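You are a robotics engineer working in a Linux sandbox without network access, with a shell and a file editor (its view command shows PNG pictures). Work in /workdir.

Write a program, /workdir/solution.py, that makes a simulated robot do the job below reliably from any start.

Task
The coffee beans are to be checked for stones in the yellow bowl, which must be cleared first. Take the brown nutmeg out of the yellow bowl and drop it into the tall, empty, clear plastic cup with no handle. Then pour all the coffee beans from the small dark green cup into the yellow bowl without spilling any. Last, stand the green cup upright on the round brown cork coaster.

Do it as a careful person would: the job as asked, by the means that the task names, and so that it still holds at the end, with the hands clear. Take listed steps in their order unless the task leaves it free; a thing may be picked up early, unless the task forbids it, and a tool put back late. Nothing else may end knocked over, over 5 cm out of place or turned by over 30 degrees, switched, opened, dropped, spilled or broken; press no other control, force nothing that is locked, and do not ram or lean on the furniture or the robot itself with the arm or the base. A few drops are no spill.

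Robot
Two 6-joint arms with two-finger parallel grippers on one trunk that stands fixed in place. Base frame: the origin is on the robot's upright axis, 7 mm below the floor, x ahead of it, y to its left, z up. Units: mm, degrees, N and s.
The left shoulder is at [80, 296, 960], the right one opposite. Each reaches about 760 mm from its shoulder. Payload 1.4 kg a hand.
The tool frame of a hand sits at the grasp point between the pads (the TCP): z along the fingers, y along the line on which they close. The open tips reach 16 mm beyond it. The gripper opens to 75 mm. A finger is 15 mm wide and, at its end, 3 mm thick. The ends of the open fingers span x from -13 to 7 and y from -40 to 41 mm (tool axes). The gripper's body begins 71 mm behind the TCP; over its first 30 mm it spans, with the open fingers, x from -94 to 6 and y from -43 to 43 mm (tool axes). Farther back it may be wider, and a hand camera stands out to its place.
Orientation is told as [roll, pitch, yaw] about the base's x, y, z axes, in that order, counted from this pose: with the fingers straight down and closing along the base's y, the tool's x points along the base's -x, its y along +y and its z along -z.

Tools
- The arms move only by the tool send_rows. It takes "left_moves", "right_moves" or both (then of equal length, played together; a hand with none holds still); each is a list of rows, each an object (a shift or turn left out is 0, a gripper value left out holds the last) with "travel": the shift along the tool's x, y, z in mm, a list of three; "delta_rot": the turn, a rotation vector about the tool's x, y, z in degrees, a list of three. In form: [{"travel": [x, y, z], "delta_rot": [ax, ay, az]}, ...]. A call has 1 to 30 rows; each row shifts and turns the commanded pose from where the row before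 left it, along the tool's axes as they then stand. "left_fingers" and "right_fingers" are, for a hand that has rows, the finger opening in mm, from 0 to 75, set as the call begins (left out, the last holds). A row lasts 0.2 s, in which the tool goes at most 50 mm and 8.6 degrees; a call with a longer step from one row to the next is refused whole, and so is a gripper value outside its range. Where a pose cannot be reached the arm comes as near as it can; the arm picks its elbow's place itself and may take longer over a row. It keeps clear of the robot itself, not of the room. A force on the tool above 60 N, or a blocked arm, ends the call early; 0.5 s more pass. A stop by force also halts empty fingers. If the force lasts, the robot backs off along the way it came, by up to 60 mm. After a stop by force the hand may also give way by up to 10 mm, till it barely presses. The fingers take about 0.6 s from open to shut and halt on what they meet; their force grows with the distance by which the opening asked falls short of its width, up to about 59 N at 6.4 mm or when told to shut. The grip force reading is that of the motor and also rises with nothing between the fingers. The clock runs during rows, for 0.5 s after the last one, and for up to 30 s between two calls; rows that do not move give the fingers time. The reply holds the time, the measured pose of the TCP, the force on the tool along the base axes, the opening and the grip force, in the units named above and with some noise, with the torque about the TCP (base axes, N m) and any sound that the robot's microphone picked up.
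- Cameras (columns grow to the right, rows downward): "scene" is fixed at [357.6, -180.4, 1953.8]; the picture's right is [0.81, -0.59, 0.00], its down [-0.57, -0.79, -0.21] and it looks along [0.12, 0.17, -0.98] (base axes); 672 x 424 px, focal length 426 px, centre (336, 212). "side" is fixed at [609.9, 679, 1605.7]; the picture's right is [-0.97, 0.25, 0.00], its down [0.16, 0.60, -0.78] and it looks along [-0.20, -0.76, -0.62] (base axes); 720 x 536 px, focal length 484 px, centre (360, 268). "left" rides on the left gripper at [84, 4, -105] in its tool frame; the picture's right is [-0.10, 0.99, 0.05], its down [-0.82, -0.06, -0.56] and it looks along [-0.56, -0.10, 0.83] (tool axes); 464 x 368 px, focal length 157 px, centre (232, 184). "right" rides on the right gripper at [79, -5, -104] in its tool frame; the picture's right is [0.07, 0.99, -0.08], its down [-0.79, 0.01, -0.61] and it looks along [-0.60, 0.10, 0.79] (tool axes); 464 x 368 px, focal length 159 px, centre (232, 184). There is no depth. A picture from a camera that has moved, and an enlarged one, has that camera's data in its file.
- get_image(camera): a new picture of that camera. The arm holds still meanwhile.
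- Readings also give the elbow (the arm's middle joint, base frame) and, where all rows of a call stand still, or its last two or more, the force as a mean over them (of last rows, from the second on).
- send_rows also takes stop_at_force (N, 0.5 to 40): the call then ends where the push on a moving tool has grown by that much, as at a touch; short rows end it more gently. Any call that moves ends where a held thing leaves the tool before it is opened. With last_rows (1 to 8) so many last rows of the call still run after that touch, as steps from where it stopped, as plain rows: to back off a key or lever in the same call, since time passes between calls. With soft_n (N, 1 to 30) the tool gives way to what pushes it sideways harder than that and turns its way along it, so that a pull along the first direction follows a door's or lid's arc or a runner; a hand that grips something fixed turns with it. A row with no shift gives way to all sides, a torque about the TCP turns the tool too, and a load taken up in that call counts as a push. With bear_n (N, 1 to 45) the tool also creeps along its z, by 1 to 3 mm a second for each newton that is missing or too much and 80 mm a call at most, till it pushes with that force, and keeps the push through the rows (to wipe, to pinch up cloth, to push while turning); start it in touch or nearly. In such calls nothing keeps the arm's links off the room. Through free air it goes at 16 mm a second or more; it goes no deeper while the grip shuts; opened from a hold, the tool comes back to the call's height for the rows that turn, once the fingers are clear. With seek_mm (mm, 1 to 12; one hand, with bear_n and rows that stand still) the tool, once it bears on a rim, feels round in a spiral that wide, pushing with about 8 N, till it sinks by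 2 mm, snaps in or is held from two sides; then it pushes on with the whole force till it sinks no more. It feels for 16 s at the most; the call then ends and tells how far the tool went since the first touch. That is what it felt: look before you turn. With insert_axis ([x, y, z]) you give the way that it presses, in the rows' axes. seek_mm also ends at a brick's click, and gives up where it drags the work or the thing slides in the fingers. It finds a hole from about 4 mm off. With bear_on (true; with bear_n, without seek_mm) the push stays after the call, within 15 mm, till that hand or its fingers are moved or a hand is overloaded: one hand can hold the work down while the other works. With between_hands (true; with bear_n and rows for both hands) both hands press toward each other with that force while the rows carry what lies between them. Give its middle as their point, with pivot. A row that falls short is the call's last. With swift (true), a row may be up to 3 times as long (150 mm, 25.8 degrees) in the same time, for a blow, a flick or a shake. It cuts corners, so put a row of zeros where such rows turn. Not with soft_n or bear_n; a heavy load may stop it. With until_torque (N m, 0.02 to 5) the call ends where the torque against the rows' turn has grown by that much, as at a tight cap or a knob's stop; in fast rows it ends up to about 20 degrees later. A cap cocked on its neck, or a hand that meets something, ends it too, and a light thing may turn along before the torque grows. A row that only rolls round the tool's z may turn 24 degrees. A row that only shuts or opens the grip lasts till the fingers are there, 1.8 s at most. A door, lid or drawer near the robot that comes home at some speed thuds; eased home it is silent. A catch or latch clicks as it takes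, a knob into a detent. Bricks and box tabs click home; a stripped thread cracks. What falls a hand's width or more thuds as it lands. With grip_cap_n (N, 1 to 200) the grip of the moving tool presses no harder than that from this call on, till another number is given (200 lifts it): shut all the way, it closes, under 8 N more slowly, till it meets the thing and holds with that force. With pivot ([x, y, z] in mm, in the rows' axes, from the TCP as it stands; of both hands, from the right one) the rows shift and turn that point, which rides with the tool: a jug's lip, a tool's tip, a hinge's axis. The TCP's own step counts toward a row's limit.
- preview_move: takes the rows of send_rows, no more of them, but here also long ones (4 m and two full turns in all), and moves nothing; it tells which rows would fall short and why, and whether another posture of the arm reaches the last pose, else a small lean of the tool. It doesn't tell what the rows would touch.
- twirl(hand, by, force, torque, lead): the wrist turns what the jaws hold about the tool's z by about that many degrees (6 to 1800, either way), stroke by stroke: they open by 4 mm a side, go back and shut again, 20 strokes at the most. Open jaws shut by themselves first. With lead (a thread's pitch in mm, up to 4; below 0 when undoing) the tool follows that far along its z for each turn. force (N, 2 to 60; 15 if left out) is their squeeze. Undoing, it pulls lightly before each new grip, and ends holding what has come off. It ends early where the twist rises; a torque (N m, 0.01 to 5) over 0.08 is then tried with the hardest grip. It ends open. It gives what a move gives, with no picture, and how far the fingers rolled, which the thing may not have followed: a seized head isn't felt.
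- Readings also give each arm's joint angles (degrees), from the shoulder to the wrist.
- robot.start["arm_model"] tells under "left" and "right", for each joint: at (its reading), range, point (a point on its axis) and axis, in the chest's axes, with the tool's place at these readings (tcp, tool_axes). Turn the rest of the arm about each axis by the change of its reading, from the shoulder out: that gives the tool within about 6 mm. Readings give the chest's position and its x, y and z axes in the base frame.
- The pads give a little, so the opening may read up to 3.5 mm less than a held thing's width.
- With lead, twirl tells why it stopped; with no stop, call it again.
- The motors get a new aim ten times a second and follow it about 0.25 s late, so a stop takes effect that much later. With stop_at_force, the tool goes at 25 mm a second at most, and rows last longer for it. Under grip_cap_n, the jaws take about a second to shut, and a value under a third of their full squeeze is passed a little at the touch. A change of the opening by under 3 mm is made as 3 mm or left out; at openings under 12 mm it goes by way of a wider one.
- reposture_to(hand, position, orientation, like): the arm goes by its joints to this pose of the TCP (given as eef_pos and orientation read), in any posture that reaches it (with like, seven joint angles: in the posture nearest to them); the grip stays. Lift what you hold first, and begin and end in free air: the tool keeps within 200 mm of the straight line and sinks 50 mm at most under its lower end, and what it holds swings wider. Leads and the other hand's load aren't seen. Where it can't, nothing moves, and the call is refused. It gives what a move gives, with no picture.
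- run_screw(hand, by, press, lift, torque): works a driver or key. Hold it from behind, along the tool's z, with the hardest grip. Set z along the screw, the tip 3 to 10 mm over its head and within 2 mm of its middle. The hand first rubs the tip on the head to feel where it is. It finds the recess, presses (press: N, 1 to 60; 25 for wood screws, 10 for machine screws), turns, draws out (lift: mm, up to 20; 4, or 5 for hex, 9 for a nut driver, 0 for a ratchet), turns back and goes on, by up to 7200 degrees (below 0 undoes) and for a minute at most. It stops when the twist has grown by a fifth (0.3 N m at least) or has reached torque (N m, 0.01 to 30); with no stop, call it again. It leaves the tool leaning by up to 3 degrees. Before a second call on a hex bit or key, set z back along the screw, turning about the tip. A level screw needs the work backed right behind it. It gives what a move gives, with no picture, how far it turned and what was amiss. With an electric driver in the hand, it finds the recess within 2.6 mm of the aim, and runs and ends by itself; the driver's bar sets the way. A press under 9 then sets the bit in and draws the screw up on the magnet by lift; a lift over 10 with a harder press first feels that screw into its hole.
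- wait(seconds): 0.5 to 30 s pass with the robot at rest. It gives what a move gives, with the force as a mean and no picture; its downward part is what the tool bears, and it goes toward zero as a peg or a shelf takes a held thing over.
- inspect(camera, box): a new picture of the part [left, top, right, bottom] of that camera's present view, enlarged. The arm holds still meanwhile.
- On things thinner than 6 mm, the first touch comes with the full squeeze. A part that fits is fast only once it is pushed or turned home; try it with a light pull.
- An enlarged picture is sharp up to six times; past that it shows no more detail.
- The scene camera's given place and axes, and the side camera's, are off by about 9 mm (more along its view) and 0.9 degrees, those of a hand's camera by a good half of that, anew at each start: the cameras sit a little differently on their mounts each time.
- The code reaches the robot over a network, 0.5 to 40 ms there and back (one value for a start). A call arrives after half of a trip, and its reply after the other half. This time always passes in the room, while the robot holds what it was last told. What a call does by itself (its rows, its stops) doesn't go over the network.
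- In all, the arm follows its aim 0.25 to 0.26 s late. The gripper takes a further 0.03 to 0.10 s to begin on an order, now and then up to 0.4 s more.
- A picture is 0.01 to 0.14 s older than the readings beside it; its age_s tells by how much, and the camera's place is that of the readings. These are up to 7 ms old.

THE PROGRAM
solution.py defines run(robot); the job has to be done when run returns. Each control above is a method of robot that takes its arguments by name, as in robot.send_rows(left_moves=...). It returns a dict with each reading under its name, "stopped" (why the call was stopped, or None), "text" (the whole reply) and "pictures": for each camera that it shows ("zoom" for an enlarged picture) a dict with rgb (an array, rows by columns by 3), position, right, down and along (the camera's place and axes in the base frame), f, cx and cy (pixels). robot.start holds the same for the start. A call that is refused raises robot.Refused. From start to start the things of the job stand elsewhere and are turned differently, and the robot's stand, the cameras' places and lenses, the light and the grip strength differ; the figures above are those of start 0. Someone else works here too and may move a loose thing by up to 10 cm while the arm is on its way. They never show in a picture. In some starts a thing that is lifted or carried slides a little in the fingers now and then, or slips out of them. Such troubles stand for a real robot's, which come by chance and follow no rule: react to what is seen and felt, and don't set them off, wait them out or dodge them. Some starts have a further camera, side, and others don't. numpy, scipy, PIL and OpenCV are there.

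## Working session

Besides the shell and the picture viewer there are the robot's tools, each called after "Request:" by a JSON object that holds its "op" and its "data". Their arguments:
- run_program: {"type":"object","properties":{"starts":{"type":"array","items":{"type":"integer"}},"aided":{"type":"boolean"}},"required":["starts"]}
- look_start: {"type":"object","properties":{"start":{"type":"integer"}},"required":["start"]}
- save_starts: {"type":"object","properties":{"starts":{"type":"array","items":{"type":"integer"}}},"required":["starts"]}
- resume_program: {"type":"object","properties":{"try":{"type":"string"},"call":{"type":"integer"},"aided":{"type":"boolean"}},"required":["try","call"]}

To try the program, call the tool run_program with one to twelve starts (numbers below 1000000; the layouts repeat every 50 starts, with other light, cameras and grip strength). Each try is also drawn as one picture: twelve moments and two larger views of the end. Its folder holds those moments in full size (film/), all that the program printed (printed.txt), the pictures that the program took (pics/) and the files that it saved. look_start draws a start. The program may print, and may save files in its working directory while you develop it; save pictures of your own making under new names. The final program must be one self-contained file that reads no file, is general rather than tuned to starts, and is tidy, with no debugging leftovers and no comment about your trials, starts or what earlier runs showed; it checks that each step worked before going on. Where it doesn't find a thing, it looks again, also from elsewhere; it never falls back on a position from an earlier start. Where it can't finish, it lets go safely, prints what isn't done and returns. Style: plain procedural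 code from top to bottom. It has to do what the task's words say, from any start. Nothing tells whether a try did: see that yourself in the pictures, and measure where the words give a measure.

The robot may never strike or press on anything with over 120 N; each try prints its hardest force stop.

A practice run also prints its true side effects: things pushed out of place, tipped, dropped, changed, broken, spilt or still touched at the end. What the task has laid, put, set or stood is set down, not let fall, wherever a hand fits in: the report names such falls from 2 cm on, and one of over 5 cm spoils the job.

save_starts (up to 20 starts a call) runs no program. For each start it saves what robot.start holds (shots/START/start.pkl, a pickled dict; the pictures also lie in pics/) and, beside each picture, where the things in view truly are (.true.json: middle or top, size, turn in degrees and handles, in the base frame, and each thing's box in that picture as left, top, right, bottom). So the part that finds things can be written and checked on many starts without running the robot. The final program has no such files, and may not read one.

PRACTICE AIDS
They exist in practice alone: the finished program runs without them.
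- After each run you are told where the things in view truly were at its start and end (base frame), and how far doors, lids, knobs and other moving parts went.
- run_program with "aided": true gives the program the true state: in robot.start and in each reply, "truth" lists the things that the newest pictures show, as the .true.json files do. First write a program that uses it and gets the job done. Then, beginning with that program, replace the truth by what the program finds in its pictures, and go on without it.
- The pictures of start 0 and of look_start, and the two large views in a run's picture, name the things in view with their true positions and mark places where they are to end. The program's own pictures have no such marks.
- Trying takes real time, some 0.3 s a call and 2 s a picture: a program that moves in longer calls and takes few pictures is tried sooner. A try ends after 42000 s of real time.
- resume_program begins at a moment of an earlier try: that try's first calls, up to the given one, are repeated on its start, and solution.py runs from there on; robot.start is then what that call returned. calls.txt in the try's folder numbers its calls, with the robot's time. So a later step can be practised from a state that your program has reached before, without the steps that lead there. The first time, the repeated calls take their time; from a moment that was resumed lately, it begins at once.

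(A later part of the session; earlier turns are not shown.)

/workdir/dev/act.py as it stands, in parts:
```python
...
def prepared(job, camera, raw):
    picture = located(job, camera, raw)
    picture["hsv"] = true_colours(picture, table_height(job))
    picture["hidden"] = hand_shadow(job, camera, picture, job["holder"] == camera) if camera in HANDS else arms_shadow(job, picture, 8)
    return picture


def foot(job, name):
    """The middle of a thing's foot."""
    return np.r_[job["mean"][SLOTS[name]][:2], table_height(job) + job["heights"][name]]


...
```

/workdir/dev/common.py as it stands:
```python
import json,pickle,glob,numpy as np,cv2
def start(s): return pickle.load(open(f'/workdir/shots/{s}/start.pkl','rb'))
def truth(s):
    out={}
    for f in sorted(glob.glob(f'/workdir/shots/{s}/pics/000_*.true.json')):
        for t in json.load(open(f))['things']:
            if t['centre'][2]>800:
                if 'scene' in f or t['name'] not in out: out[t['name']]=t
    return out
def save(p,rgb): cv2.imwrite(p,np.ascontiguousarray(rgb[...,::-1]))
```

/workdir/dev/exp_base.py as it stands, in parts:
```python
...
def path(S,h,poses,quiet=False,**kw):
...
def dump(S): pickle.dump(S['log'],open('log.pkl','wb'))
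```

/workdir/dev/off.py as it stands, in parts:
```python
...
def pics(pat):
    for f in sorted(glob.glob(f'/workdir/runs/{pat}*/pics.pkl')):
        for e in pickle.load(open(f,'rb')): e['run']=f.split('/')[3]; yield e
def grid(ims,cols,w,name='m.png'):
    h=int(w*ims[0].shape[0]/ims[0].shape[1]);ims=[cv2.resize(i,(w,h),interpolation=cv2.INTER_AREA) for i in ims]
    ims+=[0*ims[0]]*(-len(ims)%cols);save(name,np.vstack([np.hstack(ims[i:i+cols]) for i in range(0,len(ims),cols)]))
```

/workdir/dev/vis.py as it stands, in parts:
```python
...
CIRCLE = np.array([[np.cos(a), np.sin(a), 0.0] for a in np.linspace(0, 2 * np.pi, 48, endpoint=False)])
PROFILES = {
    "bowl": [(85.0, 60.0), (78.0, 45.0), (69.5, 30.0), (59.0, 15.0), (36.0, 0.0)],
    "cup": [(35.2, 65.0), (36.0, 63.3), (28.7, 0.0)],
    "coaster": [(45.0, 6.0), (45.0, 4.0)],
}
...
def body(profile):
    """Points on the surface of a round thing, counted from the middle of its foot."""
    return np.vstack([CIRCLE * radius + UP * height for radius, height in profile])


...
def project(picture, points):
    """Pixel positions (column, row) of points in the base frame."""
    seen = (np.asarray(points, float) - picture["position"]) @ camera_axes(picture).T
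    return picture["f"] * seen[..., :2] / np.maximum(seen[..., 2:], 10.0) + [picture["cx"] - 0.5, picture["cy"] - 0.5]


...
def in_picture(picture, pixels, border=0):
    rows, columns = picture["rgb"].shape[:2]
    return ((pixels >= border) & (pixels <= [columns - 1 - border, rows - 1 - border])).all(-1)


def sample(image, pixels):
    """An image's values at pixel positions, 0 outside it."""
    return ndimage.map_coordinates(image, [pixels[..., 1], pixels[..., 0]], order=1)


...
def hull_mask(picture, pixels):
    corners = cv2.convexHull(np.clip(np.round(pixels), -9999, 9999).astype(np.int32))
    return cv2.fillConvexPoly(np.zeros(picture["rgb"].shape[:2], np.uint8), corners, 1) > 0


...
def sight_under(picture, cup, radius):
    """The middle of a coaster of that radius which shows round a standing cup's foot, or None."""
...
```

```bash
cd /workdir/dev && cat act.py
```

```text
# ---------------------------------------------------------------- moving

GRIP_FORCE = 30
FRICTION = np.array([0.22, 0.0, 0.4, 0.37, 0.33, 0.27])  # degrees by which each joint trails its aim
FRICTION_BY_REACH = np.array([0, 1.7, 0, 0, 0, 0])  # this and the sags: degrees for each metre of lever
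ARM_SAG = np.array([0, 0.4, -0.2, 0, 0, 0])
HAND_SAG = np.array([0, 0, 0, 0.9, 0.9, 0])
CUP_SAG = np.array([0, 0.8, 0.45, 5.5, 3.2, 0])
FINGER_TIP = np.array([7.0, 1.0, 16.0])  # a shut finger's corner nearest the hand camera, in tool axes


def table_height(job):
    return job["mean"][0]


def as_true(job, hand, tcp, axes):
    """The true tool poses that go with readings, as far as the cameras tell."""
    error = job["mean"][SLOTS[hand]]
    return tcp + error[3:], turn(error[:3]) @ axes


def hand_pose(job, hand):
    return as_true(job, hand, *read_pose(job["reply"], hand))


def as_read(job, hand, tcp, axes):
    """The readings that go with true tool poses."""
    error = job["mean"][SLOTS[hand]]
    return tcp - error[3:], turn(error[:3]).T @ axes


def slack(job, hand, tcp, axes):
    return arm_slack(job["arms"][hand], *as_read(job, hand, tcp, axes))


def opening(job, hand):
    return job["reply"][hand + "_width"]


def straight(start, goal, mm=30.0, degrees=6.0):
    """Poses along a straight line, no farther apart than given."""
    twist = turn_of(start[1].T @ goal[1])
    count = int(max(np.linalg.norm(goal[0] - start[0]) / mm, np.linalg.norm(twist) / degrees)) + 1
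    return [(start[0] + (goal[0] - start[0]) * k / count, start[1] @ turn(twist * k / count)) for k in range(1, count + 1)]


def motor_aim(job, hand, pose):
    """The aim that brings the tool to a reading: ahead of it by what friction holds back, above it by what the load pulls down."""
    arm = job["arms"][hand]
    angles, _, (_, cuff, _, _) = solve_arm(arm, *pose)
    job["leads"][hand] = np.clip(job["leads"][hand] + (angles - solve_arm(arm, *job["aims"][hand])[0]) / 0.1, -1, 1)
    job["aims"][hand] = pose
    reach = np.linalg.norm((cuff - arm["base"])[:2]) / 1000
    levers = np.degrees(tool_pose(arm, angles)[0] - tool_pose(arm, angles + np.eye(6))[0])[:, 2] / 1000
    sag = reach * ARM_SAG + levers * (HAND_SAG + CUP_SAG * (job["holder"] == hand))
    angles = angles + job["leads"][hand] * (FRICTION + reach * FRICTION_BY_REACH) - sag
    angles[2] = max(angles[2], arm["zero"][2] + 5)
    tcp, axes = tool_pose(arm, np.clip(angles, arm["range"][:, 0] + 0.5, arm["range"][:, 1] - 0.5))
    return tcp[0], axes[0]


def send(job, hand, poses, **options):
    """Lead the tool through poses given as readings. Tells whether it got through unstopped."""
    rows = []
    for pose in poses:
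        for tcp, axes in straight(job["sent"][hand], motor_aim(job, hand, pose), 48.0, 8.4):
            last_tcp, last_axes = job["sent"][hand]
            rows.append({"travel": (last_axes.T @ (tcp - last_tcp)).tolist(), "delta_rot": turn_of(last_axes.T @ axes).tolist()})
            job["sent"][hand] = tcp, axes
    for first in range(0, len(rows), 30):
        reply = job["reply"] = job["robot"].send_rows(**{hand + "_moves": rows[first:first + 30]}, **options)
        if reply["stopped"] or "out of reach" in reply["text"]:
            job["aims"][hand] = job["sent"][hand] = read_pose(reply, hand)
            return False
    return True


def follow(job, hand, poses):
    """Lead the tool through true poses."""
    return send(job, hand, [as_read(job, hand, *pose) for pose in poses])


def move(job, hand, tcp, axes, mm=10.0, within=3.5, corrections=3):
    """Go straight to a pose, by so many mm a row, and work off what is left. Tells whether the tool got there."""
    going = follow(job, hand, straight(as_true(job, hand, *job["aims"][hand]), (tcp, axes), mm))
    outward = unit((tcp - job["arms"][hand]["base"]) * [1, 1, 0])
    stretched = np.clip(1.2 - solve_arm(job["arms"][hand], *job["aims"][hand])[1] / 40, 0, 1)
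    offset = np.zeros(3)
    for _ in range(corrections):
        miss = tcp - hand_pose(job, hand)[0]
        miss -= stretched * (miss @ outward) * outward  # a stretched arm answers a small step outward with a jump in height
        if not going or np.linalg.norm(miss * [2, 2, 1]) < within or np.linalg.norm(miss) > within + 9:
            break
        offset = np.clip(offset + 0.7 * miss, -12, 12)
        going = follow(job, hand, [(tcp + offset, axes)])
    return going and np.linalg.norm(tcp - hand_pose(job, hand)[0]) < within + 9


def set_fingers(job, hand, width, force=200, rows=2):
    send(job, hand, [job["aims"][hand]] * rows, **{hand + "_fingers": width}, grip_cap_n=force)
    return opening(job, hand)


# ---------------------------------------------------------------- looking

def hand_shadow(job, hand, picture, with_cup):
    """The pixels of a hand camera that its own gripper covers, with a margin."""
    tcp, axes = hand_pose(job, hand)
    half = opening(job, hand) / 2
    finger = np.array([[9, -2, 18], [9, 5, 18], [-8, -2, 18], [-8, 5, 18], [9, -2, -58], [9, 32, -45], [-95, -2, -48], [-95, 32, -48]])
    slide = np.array([[x, y, z] for x in (9, -95) for y in (-half - 32, half + 32) for z in (-54, -70)])
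    parts = [(finger + [0, half, 0]) * [1, side, 1] for side in (-1, 1)] + [slide]
    if with_cup:
        parts.append(placed(np.add(PROFILES["cup"], [2, 0]), job["held"]))
    return np.any([hull_mask(picture, project(picture, tcp + part @ axes.T)) for part in parts], 0)


def arms_shadow(job, picture, margin):
    """The pixels of a fixed camera that the arms cover, with a margin in mm."""
    mask = np.zeros(picture["rgb"].shape[:2], np.uint8)
    for hand in HANDS:
        middles, radii = robot_balls(job, hand, *hand_pose(job, hand), tool_balls(job, hand))
        sizes = (radii + margin) * picture["f"] / np.maximum((middles - picture["position"]) @ picture["along"], 100)
        for pixel, size in zip(np.clip(project(picture, middles), -9999, 9999), sizes):
            cv2.circle(mask, (int(pixel[0]), int(pixel[1])), int(size), 1, -1)
    return mask > 0


def located(job, camera, raw):
    """A picture with its camera's place corrected by what is known of its errors."""
    pivot = raw["position"]
    if camera in HANDS:
        pivot, axes = read_pose(job["reply"], camera)
        raw = dict(raw, position=raw["position"] + axes @ job["mounts"][camera])
    return dict(corrected(raw, job["mean"][SLOTS[camera]], pivot), pivot=pivot)


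def shoot(job, camera, around=None):
    """A new picture as the camera gives it: the whole view, or enlarged round some points."""
    robot = job["robot"]
    if around is not None:
        view = robot.start["pictures"][camera]
        if camera in HANDS:
            (old_tcp, old_axes), (tcp, axes) = read_pose(robot.start, camera), read_pose(job["reply"], camera)
            view = corrected(view, np.r_[turn_of(axes @ old_axes.T), tcp - old_tcp], old_tcp)
        pixels = project(located(job, camera, view), around)
        full = np.array(view["rgb"].shape[1::-1], float)
        size = full * max((np.ptp(pixels, axis=0) / full).max(), 1 / 6)
        if size[0] < 0.9 * full[0]:
            corner = np.clip((pixels.min(0) + pixels.max(0) - size) / 2, 0, full - size)
            return robot.inspect(camera=camera, box=[int(v) for v in np.r_[corner, corner + size]])["pictures"]["zoom"]
    return robot.get_image(camera=camera)["pictures"][camera]


def prepared(job, camera, raw):
    picture = located(job, camera, raw)
    picture["hsv"] = true_colours(picture, table_height(job))
    picture["hidden"] = hand_shadow(job, camera, picture, job["holder"] == camera) if camera in HANDS else arms_shadow(job, picture, 8)
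    return picture


def foot(job, name):
    """The middle of a thing's foot."""
    return np.r_[job["mean"][SLOTS[name]][:2], table_height(job) + job["heights"][name]]


def loosened(covariance, slot, spreads):
    extra = np.zeros(len(covariance))
    extra[SLOTS[slot]] = np.square(spreads)
    return covariance + np.diag(extra)


def forget(job, name, height=0.0):
    """Take it that a thing may be anywhere."""
    job["known"].discard(name)
    job["heights"][name] = height
    job["covariance"] = loosened(job["covariance"], name, [300, 300, 0])


def may_stand(job, name, points):
    """Tells for points whether they are on the counter and near enough to where a thing was last seen."""
    leeway = 160 + 3 * np.sqrt(np.diag(job["covariance"])[SLOTS[name]][0])
    near = np.linalg.norm(points[..., :2] - foot(job, name)[:2], axis=-1) < leeway
    return near & in_work_area(points) & (job["counter"][map_cell(points)] > 0)


def reconcile(job, camera, pivot, sightings):
    """Update the estimate by the likeliest account of a picture: all stands as before, or a thing was moved or badly seen."""
    accounts = [(*fuse(job["mean"], job["covariance"], camera, pivot, sightings, job["heights"]), sightings)]
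    for name in sightings if accounts[0][2] > 20 else ():
        free = loosened(job["covariance"], name, [80, 80, 0])
        mean, covariance, cost = fuse(job["mean"], free, camera, pivot, sightings, job["heights"])
        accounts.append((mean, covariance, cost + 14, sightings))
        others = {other: fit for other, fit in sightings.items() if other != name}
        free = sum(loosened(0 * free, other, [80, 80, 0]) for other in others) + job["covariance"]
        for before, price in ((job["covariance"], 35), (free, 50)):
            mean, covariance, cost = fuse(job["mean"], before, camera, pivot, others, job["heights"])
            accounts.append((mean, covariance, cost + price, others))
    if len(accounts) > 4:
        free = sum(loosened(0 * free, name, [80, 80, 0]) for name in sightings) + job["covariance"]
        mean, covariance, cost = fuse(job["mean"], free, camera, pivot, sightings, job["heights"])
        accounts.append((mean, covariance, cost + 28, sightings))
    job["mean"], job["covariance"], _, trusted = min(accounts, key=lambda account: account[2])
    return trusted


def look(job, camera, names, around=None):
    """Take a picture and update the estimate from it. Gives the located picture, with the names of what it shows."""
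    raw = shoot(job, camera, around)
    covariance = job["covariance"]
    if camera in HANDS:
        tcp, axes = read_pose(job["reply"], camera)
        gone = np.linalg.norm(tcp - job["looked_from"][camera][0])
        turned = np.linalg.norm(turn_of(axes.T @ job["looked_from"][camera][1]))
        drift = np.repeat([0.1 + 0.002 * gone + 0.025 * turned, 0.7 + 0.02 * gone + 0.07 * turned], 3)
        covariance = loosened(covariance, camera, drift)
        job["looked_from"][camera] = (tcp, axes)
    spread = np.sqrt(np.diag(covariance))
    doubt = (3 * spread[SLOTS[camera]][5] + 2 * spread[0], 3 * np.radians(spread[SLOTS[camera]][:2].max()))
    picture = prepared(job, camera, raw)
    sightings = {name: sight(picture, name, foot(job, name)[2], partial(may_stand, job, name), doubt) for name in names}
    sightings = {name: fit for name, fit in sightings.items() if fit}
    for name in sightings:
        covariance = loosened(covariance, name, [1.5, 1.5, 0.002])
    job["covariance"] = covariance
    if sightings:
        sightings = reconcile(job, camera, picture["pivot"], sightings)
    job["known"].update(sightings)
    return dict(picture, **located(job, camera, raw), shows=sightings)


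def find_tip(picture, other, point):
    """A fingertip's pixel in a picture, given another in which that finger stands elsewhere; None if unclear."""
    near, behind = (cv2.GaussianBlur(p["rgb"].astype(np.float32), (0, 0), 0.8).max(2) + 8 for p in (picture, other))
    behind = sample(behind, project(other, other["position"] + 500 * rays(picture, pixel_grid(picture)))) + 1
    ratio = near / behind
    ratio /= np.median(ratio[:len(ratio) // 4])
    expected, reach = project(picture, point), 0.22 * picture["f"]
    window = (np.abs(pixel_grid(picture) - expected - [0, 0.2 * reach]) < [reach, 1.2 * reach]).all(-1)
    patches = blobs(window & (ratio < 0.72), 0.018 * reach ** 2)
    if not patches:
        return None
    top = patches[0][patches[0][:, 1] <= patches[0][:, 1].min() + 1]
    tip = np.array([top[:, 0].mean(), top[:, 1].min() - 0.5])
    backdrop = sample(behind, tip + CIRCLE[:, :2] * 0.09 * reach)
    return tip if backdrop.min() > 70 and np.abs(tip - expected).max() < 0.9 * reach else None


def sight_tips(job, hand):
    """The fingertips that the hand camera can make out, shut and open: for each the picture, its place, the tool axes and its pixel."""
    sights = []
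    for width in (0, 75):
        half = set_fingers(job, hand, width) / 2
        tcp, axes = hand_pose(job, hand)
        picture = located(job, hand, shoot(job, hand, tcp + np.array([[7, -72, 16], [7, 72, 16]]) @ axes.T))
        for side in (-1, 1) if width else (0,):
            sights.append((picture, tcp + axes @ ((FINGER_TIP + [0, half, 0]) * [1, side, 1]), axes))
    pixels = [find_tip(picture, sights[0 if k else 1][0], tip) for k, (picture, tip, _) in enumerate(sights)]
    return {k: (*sights[k], pixel) for k, pixel in enumerate(pixels) if pixel is not None}


def fit_mount(tips):
    """The shift of a hand camera, in tool axes, that explains where it sees the fingertips; None if none does."""
    def misfit(shift):
        return np.ravel([(project(picture, tip - axes @ shift) - pixel) / picture["f"] for picture, tip, axes, pixel in tips])

    fit = least_squares(misfit, np.zeros(3))
    return fit.x if np.abs(fit.fun).max() < 0.009 and np.linalg.norm(fit.x) < 40 else None


def new_job(robot):
    """Everything that the steps share: the arms, their aims, the last reply and the estimate."""
    arms = {hand: build_arm(robot.start, hand) for hand in HANDS}
    poses = {hand: read_pose(robot.start, hand) for hand in HANDS}
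    mean, covariance = first_belief(arms["left"]["base"][2])
    return {"robot": robot, "reply": robot.start, "fixed": [camera for camera in ("scene", "side") if camera in robot.start["pictures"]],
            "arms": arms, "aims": dict(poses), "sent": dict(poses), "leads": {hand: np.zeros(6) for hand in HANDS},
            "looked_from": dict(poses), "mounts": {hand: np.zeros(3) for hand in HANDS},
            "mean": mean, "covariance": covariance, "heights": dict.fromkeys(THINGS, 0.0), "known": set(),
            "clutter": [], "counter": np.ones(MAP_CELLS.shape[:2]), "holder": None, "held": None}


def heading_to(job, hand, point):
    way = point - job["arms"][hand]["base"]
    return np.degrees(np.arctan2(way[1], way[0]))
```

```bash
cd /workdir/dev && cat harness.py show.py off.py t20.py t29.py; cat lg.sh an2.py
```

```text
# ======== development harness
import pickle as _pk, traceback as _tb, types as _ty, time as _time
np.set_printoptions(precision=1, suppress=True, linewidth=220)
_L = {"f": None, "T": {}, "pics": [], "rows": [], "n": 0, "job": None}
def _log(*a):
    print(*a, file=_L["f"], flush=True)
def _true(n):
    t = _L["T"].get({"bowl": "yellow bowl", "cup": "coffee bean cup", "shaker": "shaker cup"}.get(n, n))
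    return None if t is None else np.array(t["centre"])
def _wrap(robot, name):
    def call(**kw):
        r = getattr(robot, name)(**kw); _L["n"] += 1
        for t in r.get("truth") or []:
            o = _L["T"].get(t["name"])
            if o and t["centre"][2] > 800 and not (t["name"] == "nutmeg" and any(9 < r.get(h + "_width", _L["job"]["reply"][h + "_width"]) < 47 for h in HANDS)) and not (t["name"] == "coffee bean cup" and _L["job"]["holder"]) and np.linalg.norm(np.array(o["centre"]) - t["centre"]) > 2.5: _log("   !! moved", t["name"], o["centre"], t["centre"])
            _L["T"][t["name"]] = t
        if name == "send_rows":
            h = "left" if "left_moves" in kw else "right"
            extra = [l for l in r["text"].split("\n") if not l.startswith(("left_", "right_", "t:", "chest", "left joints", "right joints"))]
            p, R = read_pose(r, h); j = _L["job"]; a = j["aims"][h]; c = _L["T"].get("coffee bean cup"); note = ""
            _L["rows"].append({"h": h, "rows": kw[h + "_moves"], "aim": j["sent"][h], "want": a, "pose": (p, R), "q": np.delete(r[h + "_joint angles"], 2), "arm": j["arms"][h], "F": r[h + "_wrist_force"], "holder": j["holder"], "stopped": r["stopped"], "n": _L["n"]})
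            if j["holder"] == h and c:
                tp, tR = as_true(j, h, p, R); ax = tR @ j["held"][3:]; mid = tp + tR @ j["held"][:3] + 32.5 * ax
                note = f"cuperr{(np.array(c['centre']) - _true('bowl') - mid + foot(j, 'bowl') + 30.5 * UP).round().astype(int)} tilt {c['tilt']}/{angle_between(ax, UP):.0f}"
                lip = placed([(34, 65)], np.r_[np.array(c['centre']) - 32.5 * ax, ax]); lip = lip[lip[:, 2].argmin()] - _true('bowl') + 30.5 * UP
                if c["tilt"] > 60: note += f" lip{lip.round().astype(int)}"
            _log(f"#{_L['n']} {h[0]} t{r['t']:.0f} n{len(kw[h+'_moves'])}", p.round().astype(int), "e", (p - a[0]).round().astype(int), "q", np.delete(np.round(r[h + "_joint angles"]), 2).astype(int), "F", int(np.linalg.norm(r[h + "_wrist_force"])), "w", r[h + "_width"],
                 kw.get(h + "_fingers", ""), r["stopped"] or "", extra or "", note)
        for k, p in (r.get("pictures") or {}).items():
            j = _L["job"]
            _L["pics"].append({"n": _L["n"], "cam": kw.get("camera"), "pic": p, "truth": dict(_L["T"]), "job": _pk.loads(_pk.dumps({k: ({a: b for a, b in v.items() if a not in ("pictures", "truth")} if k == "reply" else v) for k, v in j.items() if k != "robot"}))})
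        return r
    return call
_new_job, _look, _fuse, _run = new_job, look, fuse, run
def new_job(robot):
    _L["job"] = _new_job(robot); return _L["job"]
def fuse(*a):
    r = _fuse(*a); _L["costs"].append(round(r[2])); return r
def look(job, camera, *a, **k):
    _L["costs"] = []; p = _look(job, camera, *a, **k); m = job["mean"]
    _log(f"#{_L['n']} LOOK", camera, " ".join(f"{n}({f['match']:.2f}){foot(job, n)[:2] - (0 if _true(n) is None else _true(n)[:2])}x{m[SLOTS[n]][2]:.3f}" for n, f in p["shows"].items()), "z", round(m[0], 1), "err", m[SLOTS[camera]], _L["costs"])
    return p
def _short(v):
    if callable(v): return "f"
    if isinstance(v, np.ndarray): return str(v) if v.size < 8 else "arr"
    if isinstance(v, dict): return "{" + ",".join(f"{k}:{_short(x)}" for k, x in v.items()) + "}" if len(v) < 9 and "rgb" not in v and "gaps" not in v else "."
    if isinstance(v, (tuple, list)): return "(" + ",".join(map(_short, v)) + ")" if len(v) < 6 else f"list{len(v)}"
    return f"{v:.2f}" if isinstance(v, (float, np.floating)) else str(v)[:40]
def _trace(name):
    f = globals()[name]
    def g(*a, **k):
        t = _time.process_time(); r = f(*a, **k); _log("  ==", name, _short(a[1:]), "->", _short(r), _L["job"]["held"] * [1, 1, 1, 57, 57, 57] if name == "measure_held_cup" and r else "", f"{_time.process_time()-t:.1f}s"); return r
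    globals()[name] = g
for _n in "calibrate_mount settle find take_nutmeg drop_nutmeg take_cup measure_held_cup pour set_cup_down approach beans_left off_centre shift_seen lower_and_let_go travel choose_grip choose_stopover survey clear_bowl pour_beans stand_cup nutmeg_in_shaker".split():
    if _n in globals(): _trace(_n)
def run(robot):
    _L["f"] = open("log.txt", "w"); _L["T"] = {t["name"]: t for t in robot.start.get("truth") or []}
    proxy = _ty.SimpleNamespace(start=robot.start, Refused=robot.Refused, **{n: _wrap(robot, n) for n in ("send_rows", "get_image", "inspect", "wait", "preview_move")})
    try:
        _run(proxy)
    except Exception:
        _log(_tb.format_exc()); print(_tb.format_exc()[-100:])
    finally:
        _pk.dump(_L["pics"], open("pics.pkl", "wb")); _pk.dump(_L["rows"], open("rows.pkl", "wb"))
exec(open('off.py').read())
ns=list(map(int,sys.argv[4:]));ims=[]
for e in pics(sys.argv[1]):
    if e['n'] in ns:
        im=e['pic']['rgb'].copy();cv2.putText(im,f"{e['n']} {e['cam']}",(3,18),0,.6,(255,0,0),2);ims.append(im)
grid(ims,int(sys.argv[2]),int(sys.argv[3]))
from common import *
import time,sys,types,os
for f in ('kin.py','vis.py','act.py','plan.py','steps.py'):
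    if os.path.exists(f): exec(compile(open(f).read(),f,'exec'))
np.set_printoptions(precision=1,suppress=True,linewidth=220)
NM={'bowl':'yellow bowl','cup':'coffee bean cup','coaster':'coaster','shaker':'shaker cup','nutmeg':'nutmeg'}
def room(s):
    T=truth(s);b=np.array(T['yellow bowl']['centre']);R=turn([0,0,T['yellow bowl']['yaw']+86])
    return {n:((b+R@(np.array(p+(0,))-[557,-72,0]))[:2],r,h) for n,p,r,h in[('tin',(519,497),45,90),('jug',(716,478),52,150),('handle',(640,473),15,130),('roll',(884,289),58,240),('frother',(812,-419),60,150)]}
def scene_job(s,true=False):
    d=start(s);job=new_job(types.SimpleNamespace(start=d,get_image=lambda camera:d))
    look(job,'scene',list(PROFILES));p=look(job,'scene',['shaker']);map_clutter(job,p)
    if true:
        T=truth(s);job['known']=set(THINGS);job['mean'][0]=T['yellow bowl']['foot_top_z'][0]
        for n in THINGS: job['mean'][SLOTS[n]][:2]=T[NM[n]]['centre'][:2]
    return job,p
def pics(pat):
    for f in sorted(glob.glob(f'/workdir/runs/{pat}*/pics.pkl')):
        for e in pickle.load(open(f,'rb')): e['run']=f.split('/')[3]; yield e
def grid(ims,cols,w,name='m.png'):
    h=int(w*ims[0].shape[0]/ims[0].shape[1]);ims=[cv2.resize(i,(w,h),interpolation=cv2.INTER_AREA) for i in ims]
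    ims+=[0*ims[0]]*(-len(ims)%cols);save(name,np.vstack([np.hstack(ims[i:i+cols]) for i in range(0,len(ims),cols)]))
exec(open('off.py').read())
import re
for d in sorted(glob.glob('../runs/02[1-5]*')):
    L=open(d+'/log.txt').read().split('\n');ns=[]
    for i,l in enumerate(L):
        if '== off_centre' in l:
            j=i-1;c=[]
            while 'find (cup)' not in L[j]:
                if L[j].startswith('#'): c.insert(0,int(L[j].split()[0][1:]))
                j-=1
            ns+=c[:2]
    out=[]
    for e in pics(d.split('/')[-1]):
        if e['n'] in ns[:4]:
            job=e['job'];p=prepared(job,e['cam'],e['pic']);r=45*job['mean'][9]
            m=sight_under(p,foot(job,'cup'),r)
            if m is None: out.append(f"{e['cam'][:2]}-");continue
            ring=m+CIRCLE*(r+10)
            h,s,v=np.moveaxis(p['hsv'],-1,0);tan=((h>15)&(h<58)&(s>.28)&(s<.7)&(v>.25)).astype(np.float32)
            vis=1-(p['hidden']|hull_mask(p,project(p,foot(job,'cup')+body(np.add(PROFILES['cup'],[2,0]))))).astype(np.float32)
            inn=m+body([(k,0) for k in np.arange(5,r-2,2)])
            a=sample(vis,project(p,inn));
            out.append(f"{e['cam'][:2]} off{np.linalg.norm(m-foot(job,'cup')):.0f} grey{grey_share(p,ring):.2f} tan{sample(tan,project(p,ring)).mean():.2f} fill{(sample(tan,project(p,inn))*a).sum()/a.sum():.2f}")
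    print(d[-13:],'; '.join(out))
exec(open('off.py').read())
e=[e for e in pics('031_start2036') if e['n']==58][0];job=e['job'];hand='right'
held=np.r_[45.4,0,27.6,unit(np.array([-51.9,0,-23.5]))];job['held']=held
spot=np.array([650,-20,table_height(job)])
c,tcp,axes=standing_poses(job,hand,held,spot)
k=slack(job,hand,tcp,axes).argmax();print(c.min(),slack(job,hand,tcp,axes)[k])
m,r=robot_balls(job,hand,tcp[k],axes[k],hand_balls(75));print((m[:,2]-r-table_height(job)).round())
for g in REACHING_GRIPS:
    c,tcp,axes=standing_poses(job,hand,grip_pose(*g),spot);m,r=robot_balls(job,hand,tcp[k],axes[k],hand_balls(75));print(g,(m[:,2]-r-table_height(job)).min().round(1),c.min())
cat /workdir/runs/$1*/log.txt | sed "s/{'.*_fingers': /{/; s/, 'grip_cap_n'//; s/<function.*> )//; s/  */ /g; s/\[ /[/g" | cut -c1-${2:-190}
import sys,glob,re,numpy as np
for d in sorted(glob.glob('/workdir/runs/'+sys.argv[1]+'*')):
    out=[];pos={};w={};held=None;n=0
    for l in open(d+'/log.txt'):
        m=re.match(r'#(\d+)',l)
        if m:n=m[1]
        for nm,v in re.findall(r'(\w+)\([\d.]+\)\[([^\]]*)\]',l):
            v=np.array(v.split(),float)
            if nm in pos and np.linalg.norm(v-pos[nm])>(14 if int(n)>24 else 30): out.append(f'#{n} {nm} jump {np.linalg.norm(v-pos[nm]):.0f}')
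            pos[nm]=v
        m=re.match(r'#\d+ ([lr]) t\d+ n(\d+) .* e \[([^\]]*)\].* w ([\d.]+) (\d*)',l)
        if m:
            if not m[5] and m[1] in w and abs(w[m[1]]-float(m[4]))>.6: out.append(f'#{n} w{w[m[1]]}>{m[4]}')
            w[m[1]]=float(m[4]);e=np.array(m[3].split(),int)
            if int(m[2])<30 and np.linalg.norm(e)>11: out.append(f'#{n} e{e.tolist()}')
        if '== measure_held_cup () -> True' in l:
            h=np.array(re.search(r'\[([^\]]*)\]',l)[1].split(),float)
            if held is not None and np.linalg.norm(h-held)>5: out.append(f'#{n} slid{(h-held)[[0,2,3,5]].round().astype(int).tolist()}')
            held=h
        if '== take_cup' in l: out.append('take'+l.split('(')[1][0].upper()+('p' if '[-' in l.replace('[ ','[') else 'r'));pos.pop('cup',0)
        if '== take_nutmeg' in l: pos.pop('nutmeg',0)
        if '== pour (' in l: out.append('pour')
        if '== off_centre' in l and float(l.split()[-2])<100: out.append('off'+l.split()[-2][:-3])
        if 'lower_and' in l: held=None
        if (re.search(r'-> (False|None)',l) and not re.search('choose_|calibrate|beans_left',l)) or 'beans_left () -> True' in l: out.append(f'#{n} '+l.split()[1]+l.split()[2][:14]+'='+l.split('-> ')[1][0])
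        if re.search('Error|out of reach|stop|block|slip|left the|leaves|thud',l) and 'choose_' not in l and ' 42  ' not in l: out.append(f'#{n} '+l[-110:].strip())
    print(d.split('start')[-1],'|','; '.join(out).replace(', ',',')[:int(sys.argv[2]) if len(sys.argv)>2 else 700])
```

```bash
cd /workdir/dev && grep -n -B8 "off_centre" ../runs/032_start3002/log.txt | sed 's/  */ /g' | cut -c1-200 | sed -n 1,45p
```

```text
159- == lower_and_let_go (6.00) -> True 0.1s
160- == set_cup_down () -> True 1.0s
161-#125 l t133 n30 [ 270 301 1100] e [0 1 0] q [ 0 -21 94 80 90 0] F 4 w 74.9 
162-#126 l t133 n1 [ 270 300 1100] e [0 1 0] q [ 0 -22 95 80 90 0] F 3 w 74.9 
163- == travel (left,[ 250.8 305.2 1100.5],arr) -> True 0.3s
164-#127 LOOK scene cup(0.97)[488.6 445.9]x0.996 z 875.5 err [ 0.2 0.5 0. 14.7 -4.3 10.8] [16]
165- == find (cup) -> . 0.2s
166-#128 LOOK scene cup(0.98)[487.5 445.2]x0.996 z 875.6 err [ 0.2 0.6 0. 15.7 -3.5 10.7] [11]
167: == off_centre () -> 39.05 0.2s
--
199-#154 LOOK left cup(0.97)[483.4 438.9]x0.995 z 876.1 err [ 0.5 3.4 1.4 -19.1 6.9 -4.9] [6]
200- == lower_and_let_go (6.00) -> True 0.2s
201- == set_cup_down () -> True 1.0s
202-#155 l t162 n14 [ 270 299 1100] e [ 0 -1 0] q [ 0 -22 95 80 90 0] F 3 w 74.9 
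203- == travel (left,[ 250.8 306.8 1095.3],arr) -> True 0.2s
204-#156 LOOK scene cup(0.98)[479.6 440.1]x0.994 z 876.2 err [ 0.1 0.7 0.1 16.5 -3. 9.7] [10]
205- == find (cup) -> . 0.2s
206-#157 LOOK scene cup(0.99)[478.5 439.7]x0.994 z 876.2 err [-0. 0.8 0.1 17.3 -2.2 9.6] [10]
207: == off_centre () -> 36.50 0.2s
--
237-#181 LOOK left cup(0.66)[476.7 440.7]x0.992 z 876.8 err [ 0.7 3.6 1.4 -22.3 5.7 -4.3] [7]
238- == lower_and_let_go (6.00) -> True 0.2s
239- == set_cup_down () -> True 1.0s
240-#182 l t189 n13 [ 269 301 1101] e [-1 1 0] q [ 0 -22 95 80 90 0] F 5 w 74.9 
241- == travel (left,[ 247.6 305.6 1095.9],arr) -> True 0.3s
242-#183 LOOK scene cup(0.97)[474.6 440.6]x0.992 z 876.8 err [-0.1 0.9 0.1 18. -1.7 8.5] [10]
243- == find (cup) -> . 0.2s
244-#184 LOOK scene cup(0.99)[473.5 440.1]x0.992 z 876.9 err [-0.2 1. 0.1 18.6 -1. 8.4] [9]
245: == off_centre () -> 36.88 0.2s
--
276-#209 LOOK left cup(0.95)[476. 439.6]x0.991 z 877.3 err [ 0.8 3.7 1.3 -24.5 3.7 -4.3] [7]
277- == lower_and_let_go (6.00) -> True 0.2s
278- == set_cup_down () -> True 1.0s
279-#210 l t218 n13 [ 269 301 1102] e [-1 1 2] q [ 0 -22 94 80 90 0] F 1 w 74.9 
280- == travel (left,[ 245.4 303.6 1095.9],arr) -> True 0.3s
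281-#211 LOOK scene cup(0.99)[474.2 439.5]x0.991 z 877.3 err [-0.3 1.1 0.1 19.3 -0.6 7.7] [7]
282- == find (cup) -> . 0.2s
283-#212 LOOK scene cup(0.99)[473.4 439.2]x0.990 z 877.3 err [-0.3 1.1 0.1 19.9 0.1 7.7] [8]
284: == off_centre () -> 37.11 0.2s
--
319-#241 LOOK left cup(0.95)[472.6 437.2]x0.991 z 877.7 err [ 0.8 3.8 1.3 -25.6 2.2 -4.5] [7]
320- == lower_and_let_go (6.00) -> True 0.2s
321- == set_cup_down () -> True 1.0s
322-#242 l t249 n13 [ 269 302 1103] e [-1 2 2] q [ 0 -22 94 80 90 -1] F 4 w 74.9 
323- == travel (left,[ 244.3 302.1 1095.7],arr) -> True 0.3s
```

```bash
cd /workdir/dev && cat > t30.py <<'E'
exec(open('off.py').read())
ims=[]
for e in pics('032_start3002'):
    if e['n'] in (128,157):
        job=e['job'];p=prepared(job,e['cam'],e['pic'])
        h,s,v=np.moveaxis(p['hsv'],-1,0);tan=((h>15)&(h<58)&(s>.28)&(s<.7)&(v>.25))
        im=p['rgb'].copy();im2=im.copy();im2[tan]=(255,0,255);im2[p['hidden']]//=2
        ims+=[im,im2]
grid(ims,2,600)
E
python3 t30.py
```

```text
(no output)
```

View /workdir/dev/m.png

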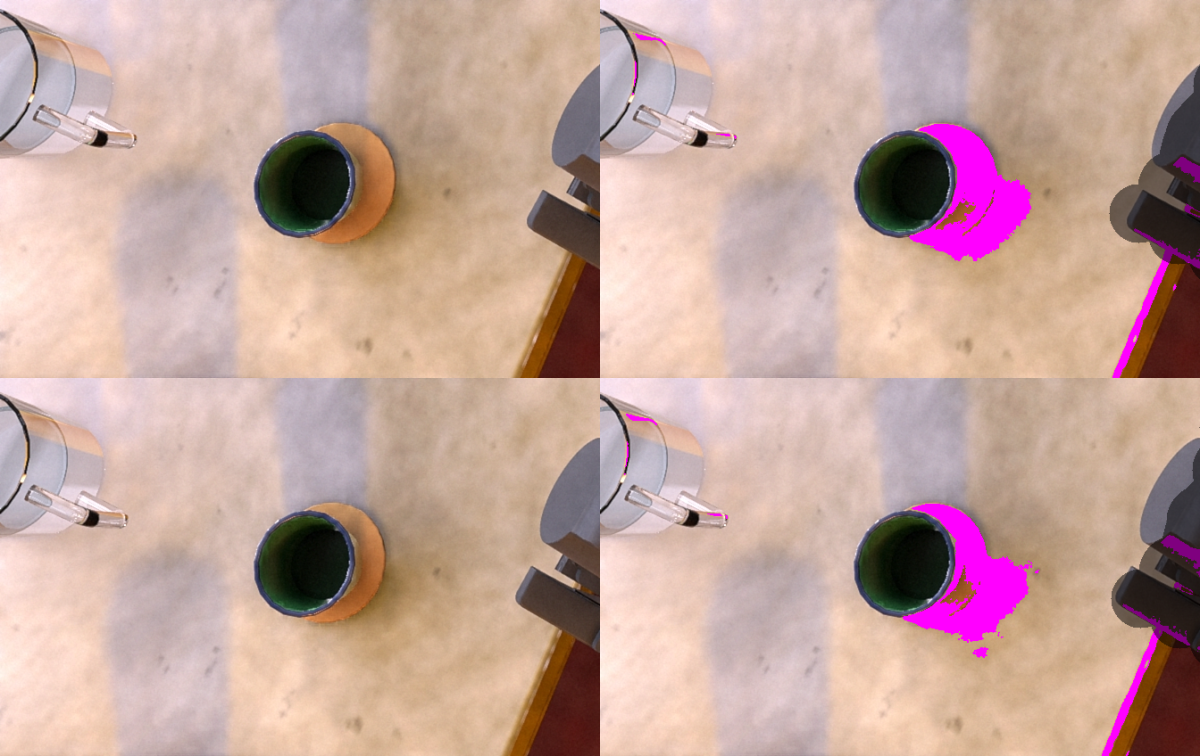

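```bash
cd /workdir/dev && cat > t31.py <<'E'
exec(open('off.py').read())
import re
S=[]
for d in sorted(glob.glob('../runs/0[23]*')):
    if not os.path.exists(d+'/pics.pkl'): continue
    L=open(d+'/log.txt').read().split('\n');ns=[]
    for i,l in enumerate(L):
        if '== off_centre' in l:
            j=i-1;c=[]
            while j>0 and 'find (cup)' not in L[j]:
                if L[j].startswith('#'): c.insert(0,int(L[j].split()[0][1:]))
                j-=1
            ns+=[(k,float(l.split()[-2])) for k in c[:1]]
    ns=dict(ns[:4])
    for e in pics(d.split('/')[-1]):
        if e['n'] in ns and e['cam'] in('scene','side'):
            job=e['job'];p=prepared(job,e['cam'],e['pic']);r=45*job['mean'][9]
            if in_picture(p,project(p,foot(job,'cup')+CIRCLE*60)).all():
                S.append((e['run'],e['n'],ns[e['n']],p,foot(job,'cup'),r,foot(job,'coaster')))
pickle.dump(S,open('t31.pkl','wb'));print(len(S),sum(s[2]<90 for s in S))
E
python3 t31.py; df -h /workdir | tail -1
```

```text
96 82
/dev/vda        252G   15G   67G  18% /
```

```bash
cd /workdir/dev && cat > t32.py <<'E'
exec(open('off.py').read())
S=pickle.load(open('t31.pkl','rb'))
def under2(picture, cup, radius):
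    red, green, _ = np.moveaxis(cv2.GaussianBlur(picture["rgb"].astype(np.float32), (0, 0), 1.0), -1, 0)
    free = 1 - np.float32(picture["hidden"] | hull_mask(picture, project(picture, cup + body(np.add(PROFILES["cup"], [2, 0])))))
    offsets = np.stack(np.meshgrid(np.arange(-70.0, 71), np.arange(-70.0, 71), 0), -1).reshape(-1,3)
    inner, outer = (project(picture, cup + offsets[:,None] + CIRCLE * (radius + k)) for k in (-3, 3))
    redness=(red-green)/(red+green+20)
    step=np.clip(sample(redness,inner)-sample(redness,outer),-.06,.06)/.06*(sample(free,inner)*sample(free,outer)>.9)
    sc=step.mean(1);return cup+offsets[sc.argmax()],sc.max()
ims=[]
for run,n,off,p,cup,r,co in S:
    m=sight_under(p,cup,r);m2,sc=under2(p,cup,r)
    f=lambda m:'-' if m is None else str((m-cup)[:2].round().astype(int).tolist())
    print(run[-5:],n,round(off),f(m),f(m2),f'{sc:.2f}',end=' | ')
    im=p['rgb'].copy()
    for mm,c in((m,(255,0,0)),(m2,(0,0,255))):
        if mm is not None:
            for q in project(p,mm+CIRCLE*r):cv2.circle(im,tuple(q.round().astype(int)),1,c,-1)
    c=project(p,cup).astype(int);R=int(np.ptp(project(p,cup+CIRCLE*75),axis=0).max()/2);im=cv2.getRectSubPix(im,(2*R,2*R),tuple(map(float,c)));im=cv2.resize(im,(130,130),interpolation=cv2.INTER_AREA);cv2.putText(im,f'{run[-4:]} {sc:.2f}',(1,11),0,.4,(255,0,0),1);ims.append(im)
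grid(ims,12,130)
E
python3 t32.py
```

```text
t1012 92 261 - [-70, -27] 0.20 | t1012 120 4 [-2, -4] [-3, -6] 0.65 | t1000 115 172 - [-18, 29] 0.06 | t1000 145 4 [-3, -2] [-6, -3] 0.67 | t1001 98 4 [3, -2] [3, -5] 0.65 | t1002 92 12 [1, 12] [3, 9] 0.55 | t1003 133 3 [-2, -2] [-2, -5] 0.54 | t1004 128 176 - [48, -65] 0.04 | t1004 157 4 [-4, -1] [-4, -4] 0.62 | t1005 93 3 [-3, 0] [-4, -2] 0.58 | t1006 92 4 [3, -2] [6, -3] 0.65 | t1007 103 5 [-3, -5] [-4, -7] 0.65 | t1009 104 2 [-2, -1] [-2, -4] 0.69 | t1010 97 6 [0, -5] [0, -8] 0.65 | t1014 86 4 [1, 4] [3, 1] 0.60 | t1015 87 8 [-4, -7] [-5, -9] 0.65 | t1017 126 9 [-2, -8] [-2, -11] 0.67 | t1018 89 1 [-1, 0] [-1, -3] 0.62 | t1019 94 4 [-2, -4] [-1, -7] 0.67 | t1020 103 2 [-1, 1] [-2, -1] 0.67 | t1021 114 10 [-10, -1] [-8, -1] 0.44 | t1022 116 4 [2, -3] [3, -6] 0.69 | t1023 102 5 [-4, -4] [-5, -5] 0.62 | t1024 101 11 [-10, -3] [-11, -5] 0.65 | t1011 154 191 - [-29, -29] 0.04 | t1011 158 191 - [-28, -18] 0.04 | t1011 162 191 - [-29, -18] 0.04 | t1011 166 191 - [-28, -28] 0.04 | t1013 97 10 [0, -9] [-2, -9] 0.67 | t1011 143 6 [-4, -5] [-3, -8] 0.65 | t1025 99 8 [1, -7] [3, -10] 0.67 | t1026 146 3 [-2, 2] [-1, 0] 0.69 | t1027 102 2 [-1, -2] [2, -4] 0.62 | t1028 113 3 [3, 1] [2, -1] 0.69 | t1029 151 14 [-13, -5] [-11, -8] 0.71 | t1029 179 10 [-11, 1] [-10, -2] 0.69 | t1030 139 7 [-6, -1] [-8, -2] 0.67 | t1031 126 210 - [-55, 3] 0.06 | t1031 158 8 [-7, -2] [-7, -6] 0.69 | t1032 112 7 [-5, -5] [-6, -8] 0.62 | t1033 111 7 [-6, -3] [-6, -5] 0.67 | t1034 95 4 [-3, -3] [-2, -7] 0.67 | t1035 134 23 - [-47, -48] 0.06 | t1035 192 24 - [-50, -31] 0.06 | t1035 252 24 - [-44, -44] 0.07 | t1035 313 31 - [-64, -70] 0.18 | t1036 136 237 - [35, -61] 0.12 | t1036 169 5 [-5, -3] [-6, -5] 0.69 | t1035 157 9 [-8, -3] [-8, -6] 0.60 | t1037 109 9 [-9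, 0] [-5, -1] 0.65 | t1038 106 6 [0, -5] [1, -9] 0.69 | t1039 102 11 [-9, -7] [-11, -8] 0.71 | t1040 229 95 [67, 20] [70, 17] 0.10 | t1042 93 8 [-6, -5] [-6, -7] 0.69 | t1043 133 1 [0, -2] [-1, -3] 0.58 | t1044 144 10 [-8, -6] [-7, -8] 0.62 | t1045 145 9 [-7, -5] [-9, -6] 0.67 | t1046 100 4 [-3, -2] [0, -3] 0.60 | t1047 123 4 [-3, -3] [-4, -5] 0.67 | t1048 140 7 [-7, 2] [-7, -1] 0.60 | t1041 114 3 [-3, -1] [-2, -4] 0.58 | t1042 142 8 [-8, -5] [-9, -5] 0.69 | t1043 169 3 [-3, -5] [-3, -7] 0.60 | t1037 126 171 - [-65, -65] 0.30 | t1037 152 138 - [-66, -31] 0.17 | t1038 146 3 [0, -3] [1, -6] 0.67 | t1046 93 5 [-5, 0] [-4, -3] 0.58 | t2001 108 4 [0, -5] [0, -7] 0.65 | t2003 127 4 [-2, -3] [-4, -5] 0.67 | t2008 131 8 [1, -6] [2, -9] 0.62 | t2012 146 3 [0, -4] [1, -7] 0.67 | t2016 101 4 [0, -4] [1, -7] 0.65 | t2019 113 6 [-5, -5] [-3, -6] 0.62 | t2022 125 10 [-3, -10] [-3, -12] 0.71 | t2027 112 3 [-2, -2] [1, -5] 0.58 | t2031 166 6 [-6, -2] [-6, -5] 0.69 | t2036 88 8 [-8, -2] [-8, -2] 0.69 | t2041 106 9 [-9, -2] [-9, -3] 0.60 | t2049 200 4 [-2, -4] [-4, -7] 0.69 | t3000 102 213 - [-35, 30] 0.04 | t3000 122 177 - [-29, -16] 0.04 | t3000 149 7 [-6, 0] [-9, 0] 0.67 | t3002 128 39 [-37, -8] [-15, -8] 0.65 | t3002 157 36 [-36, -6] [-8, -5] 0.62 | t3002 184 37 [-37, -8] [-6, -8] 0.62 | t3002 212 37 [-36, -9] [-6, -8] 0.62 | t3004 158 5 [-4, -3] [-3, -5] 0.67 | t3005 110 4 [0, -4] [0, -7] 0.58 | t3006 100 8 [-2, -8] [-2, -11] 0.65 | t3007 102 0 [-1, -1] [0, -3] 0.65 | t3009 98 6 [0, -7] [2, -10] 0.64 | t3010 102 10 [-4, -8] [-3, -11] 0.65 | t3011 137 8 [-1, -7] [0, -10] 0.65 | t3013 171 2 [-2, -2] [-1, -4] 0.65 | t3014 96 1 [-1, 0] [-1, -3] 0.67 | t3036 149 8 [-7, -3] [-6, -6] 0.67 | 
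```

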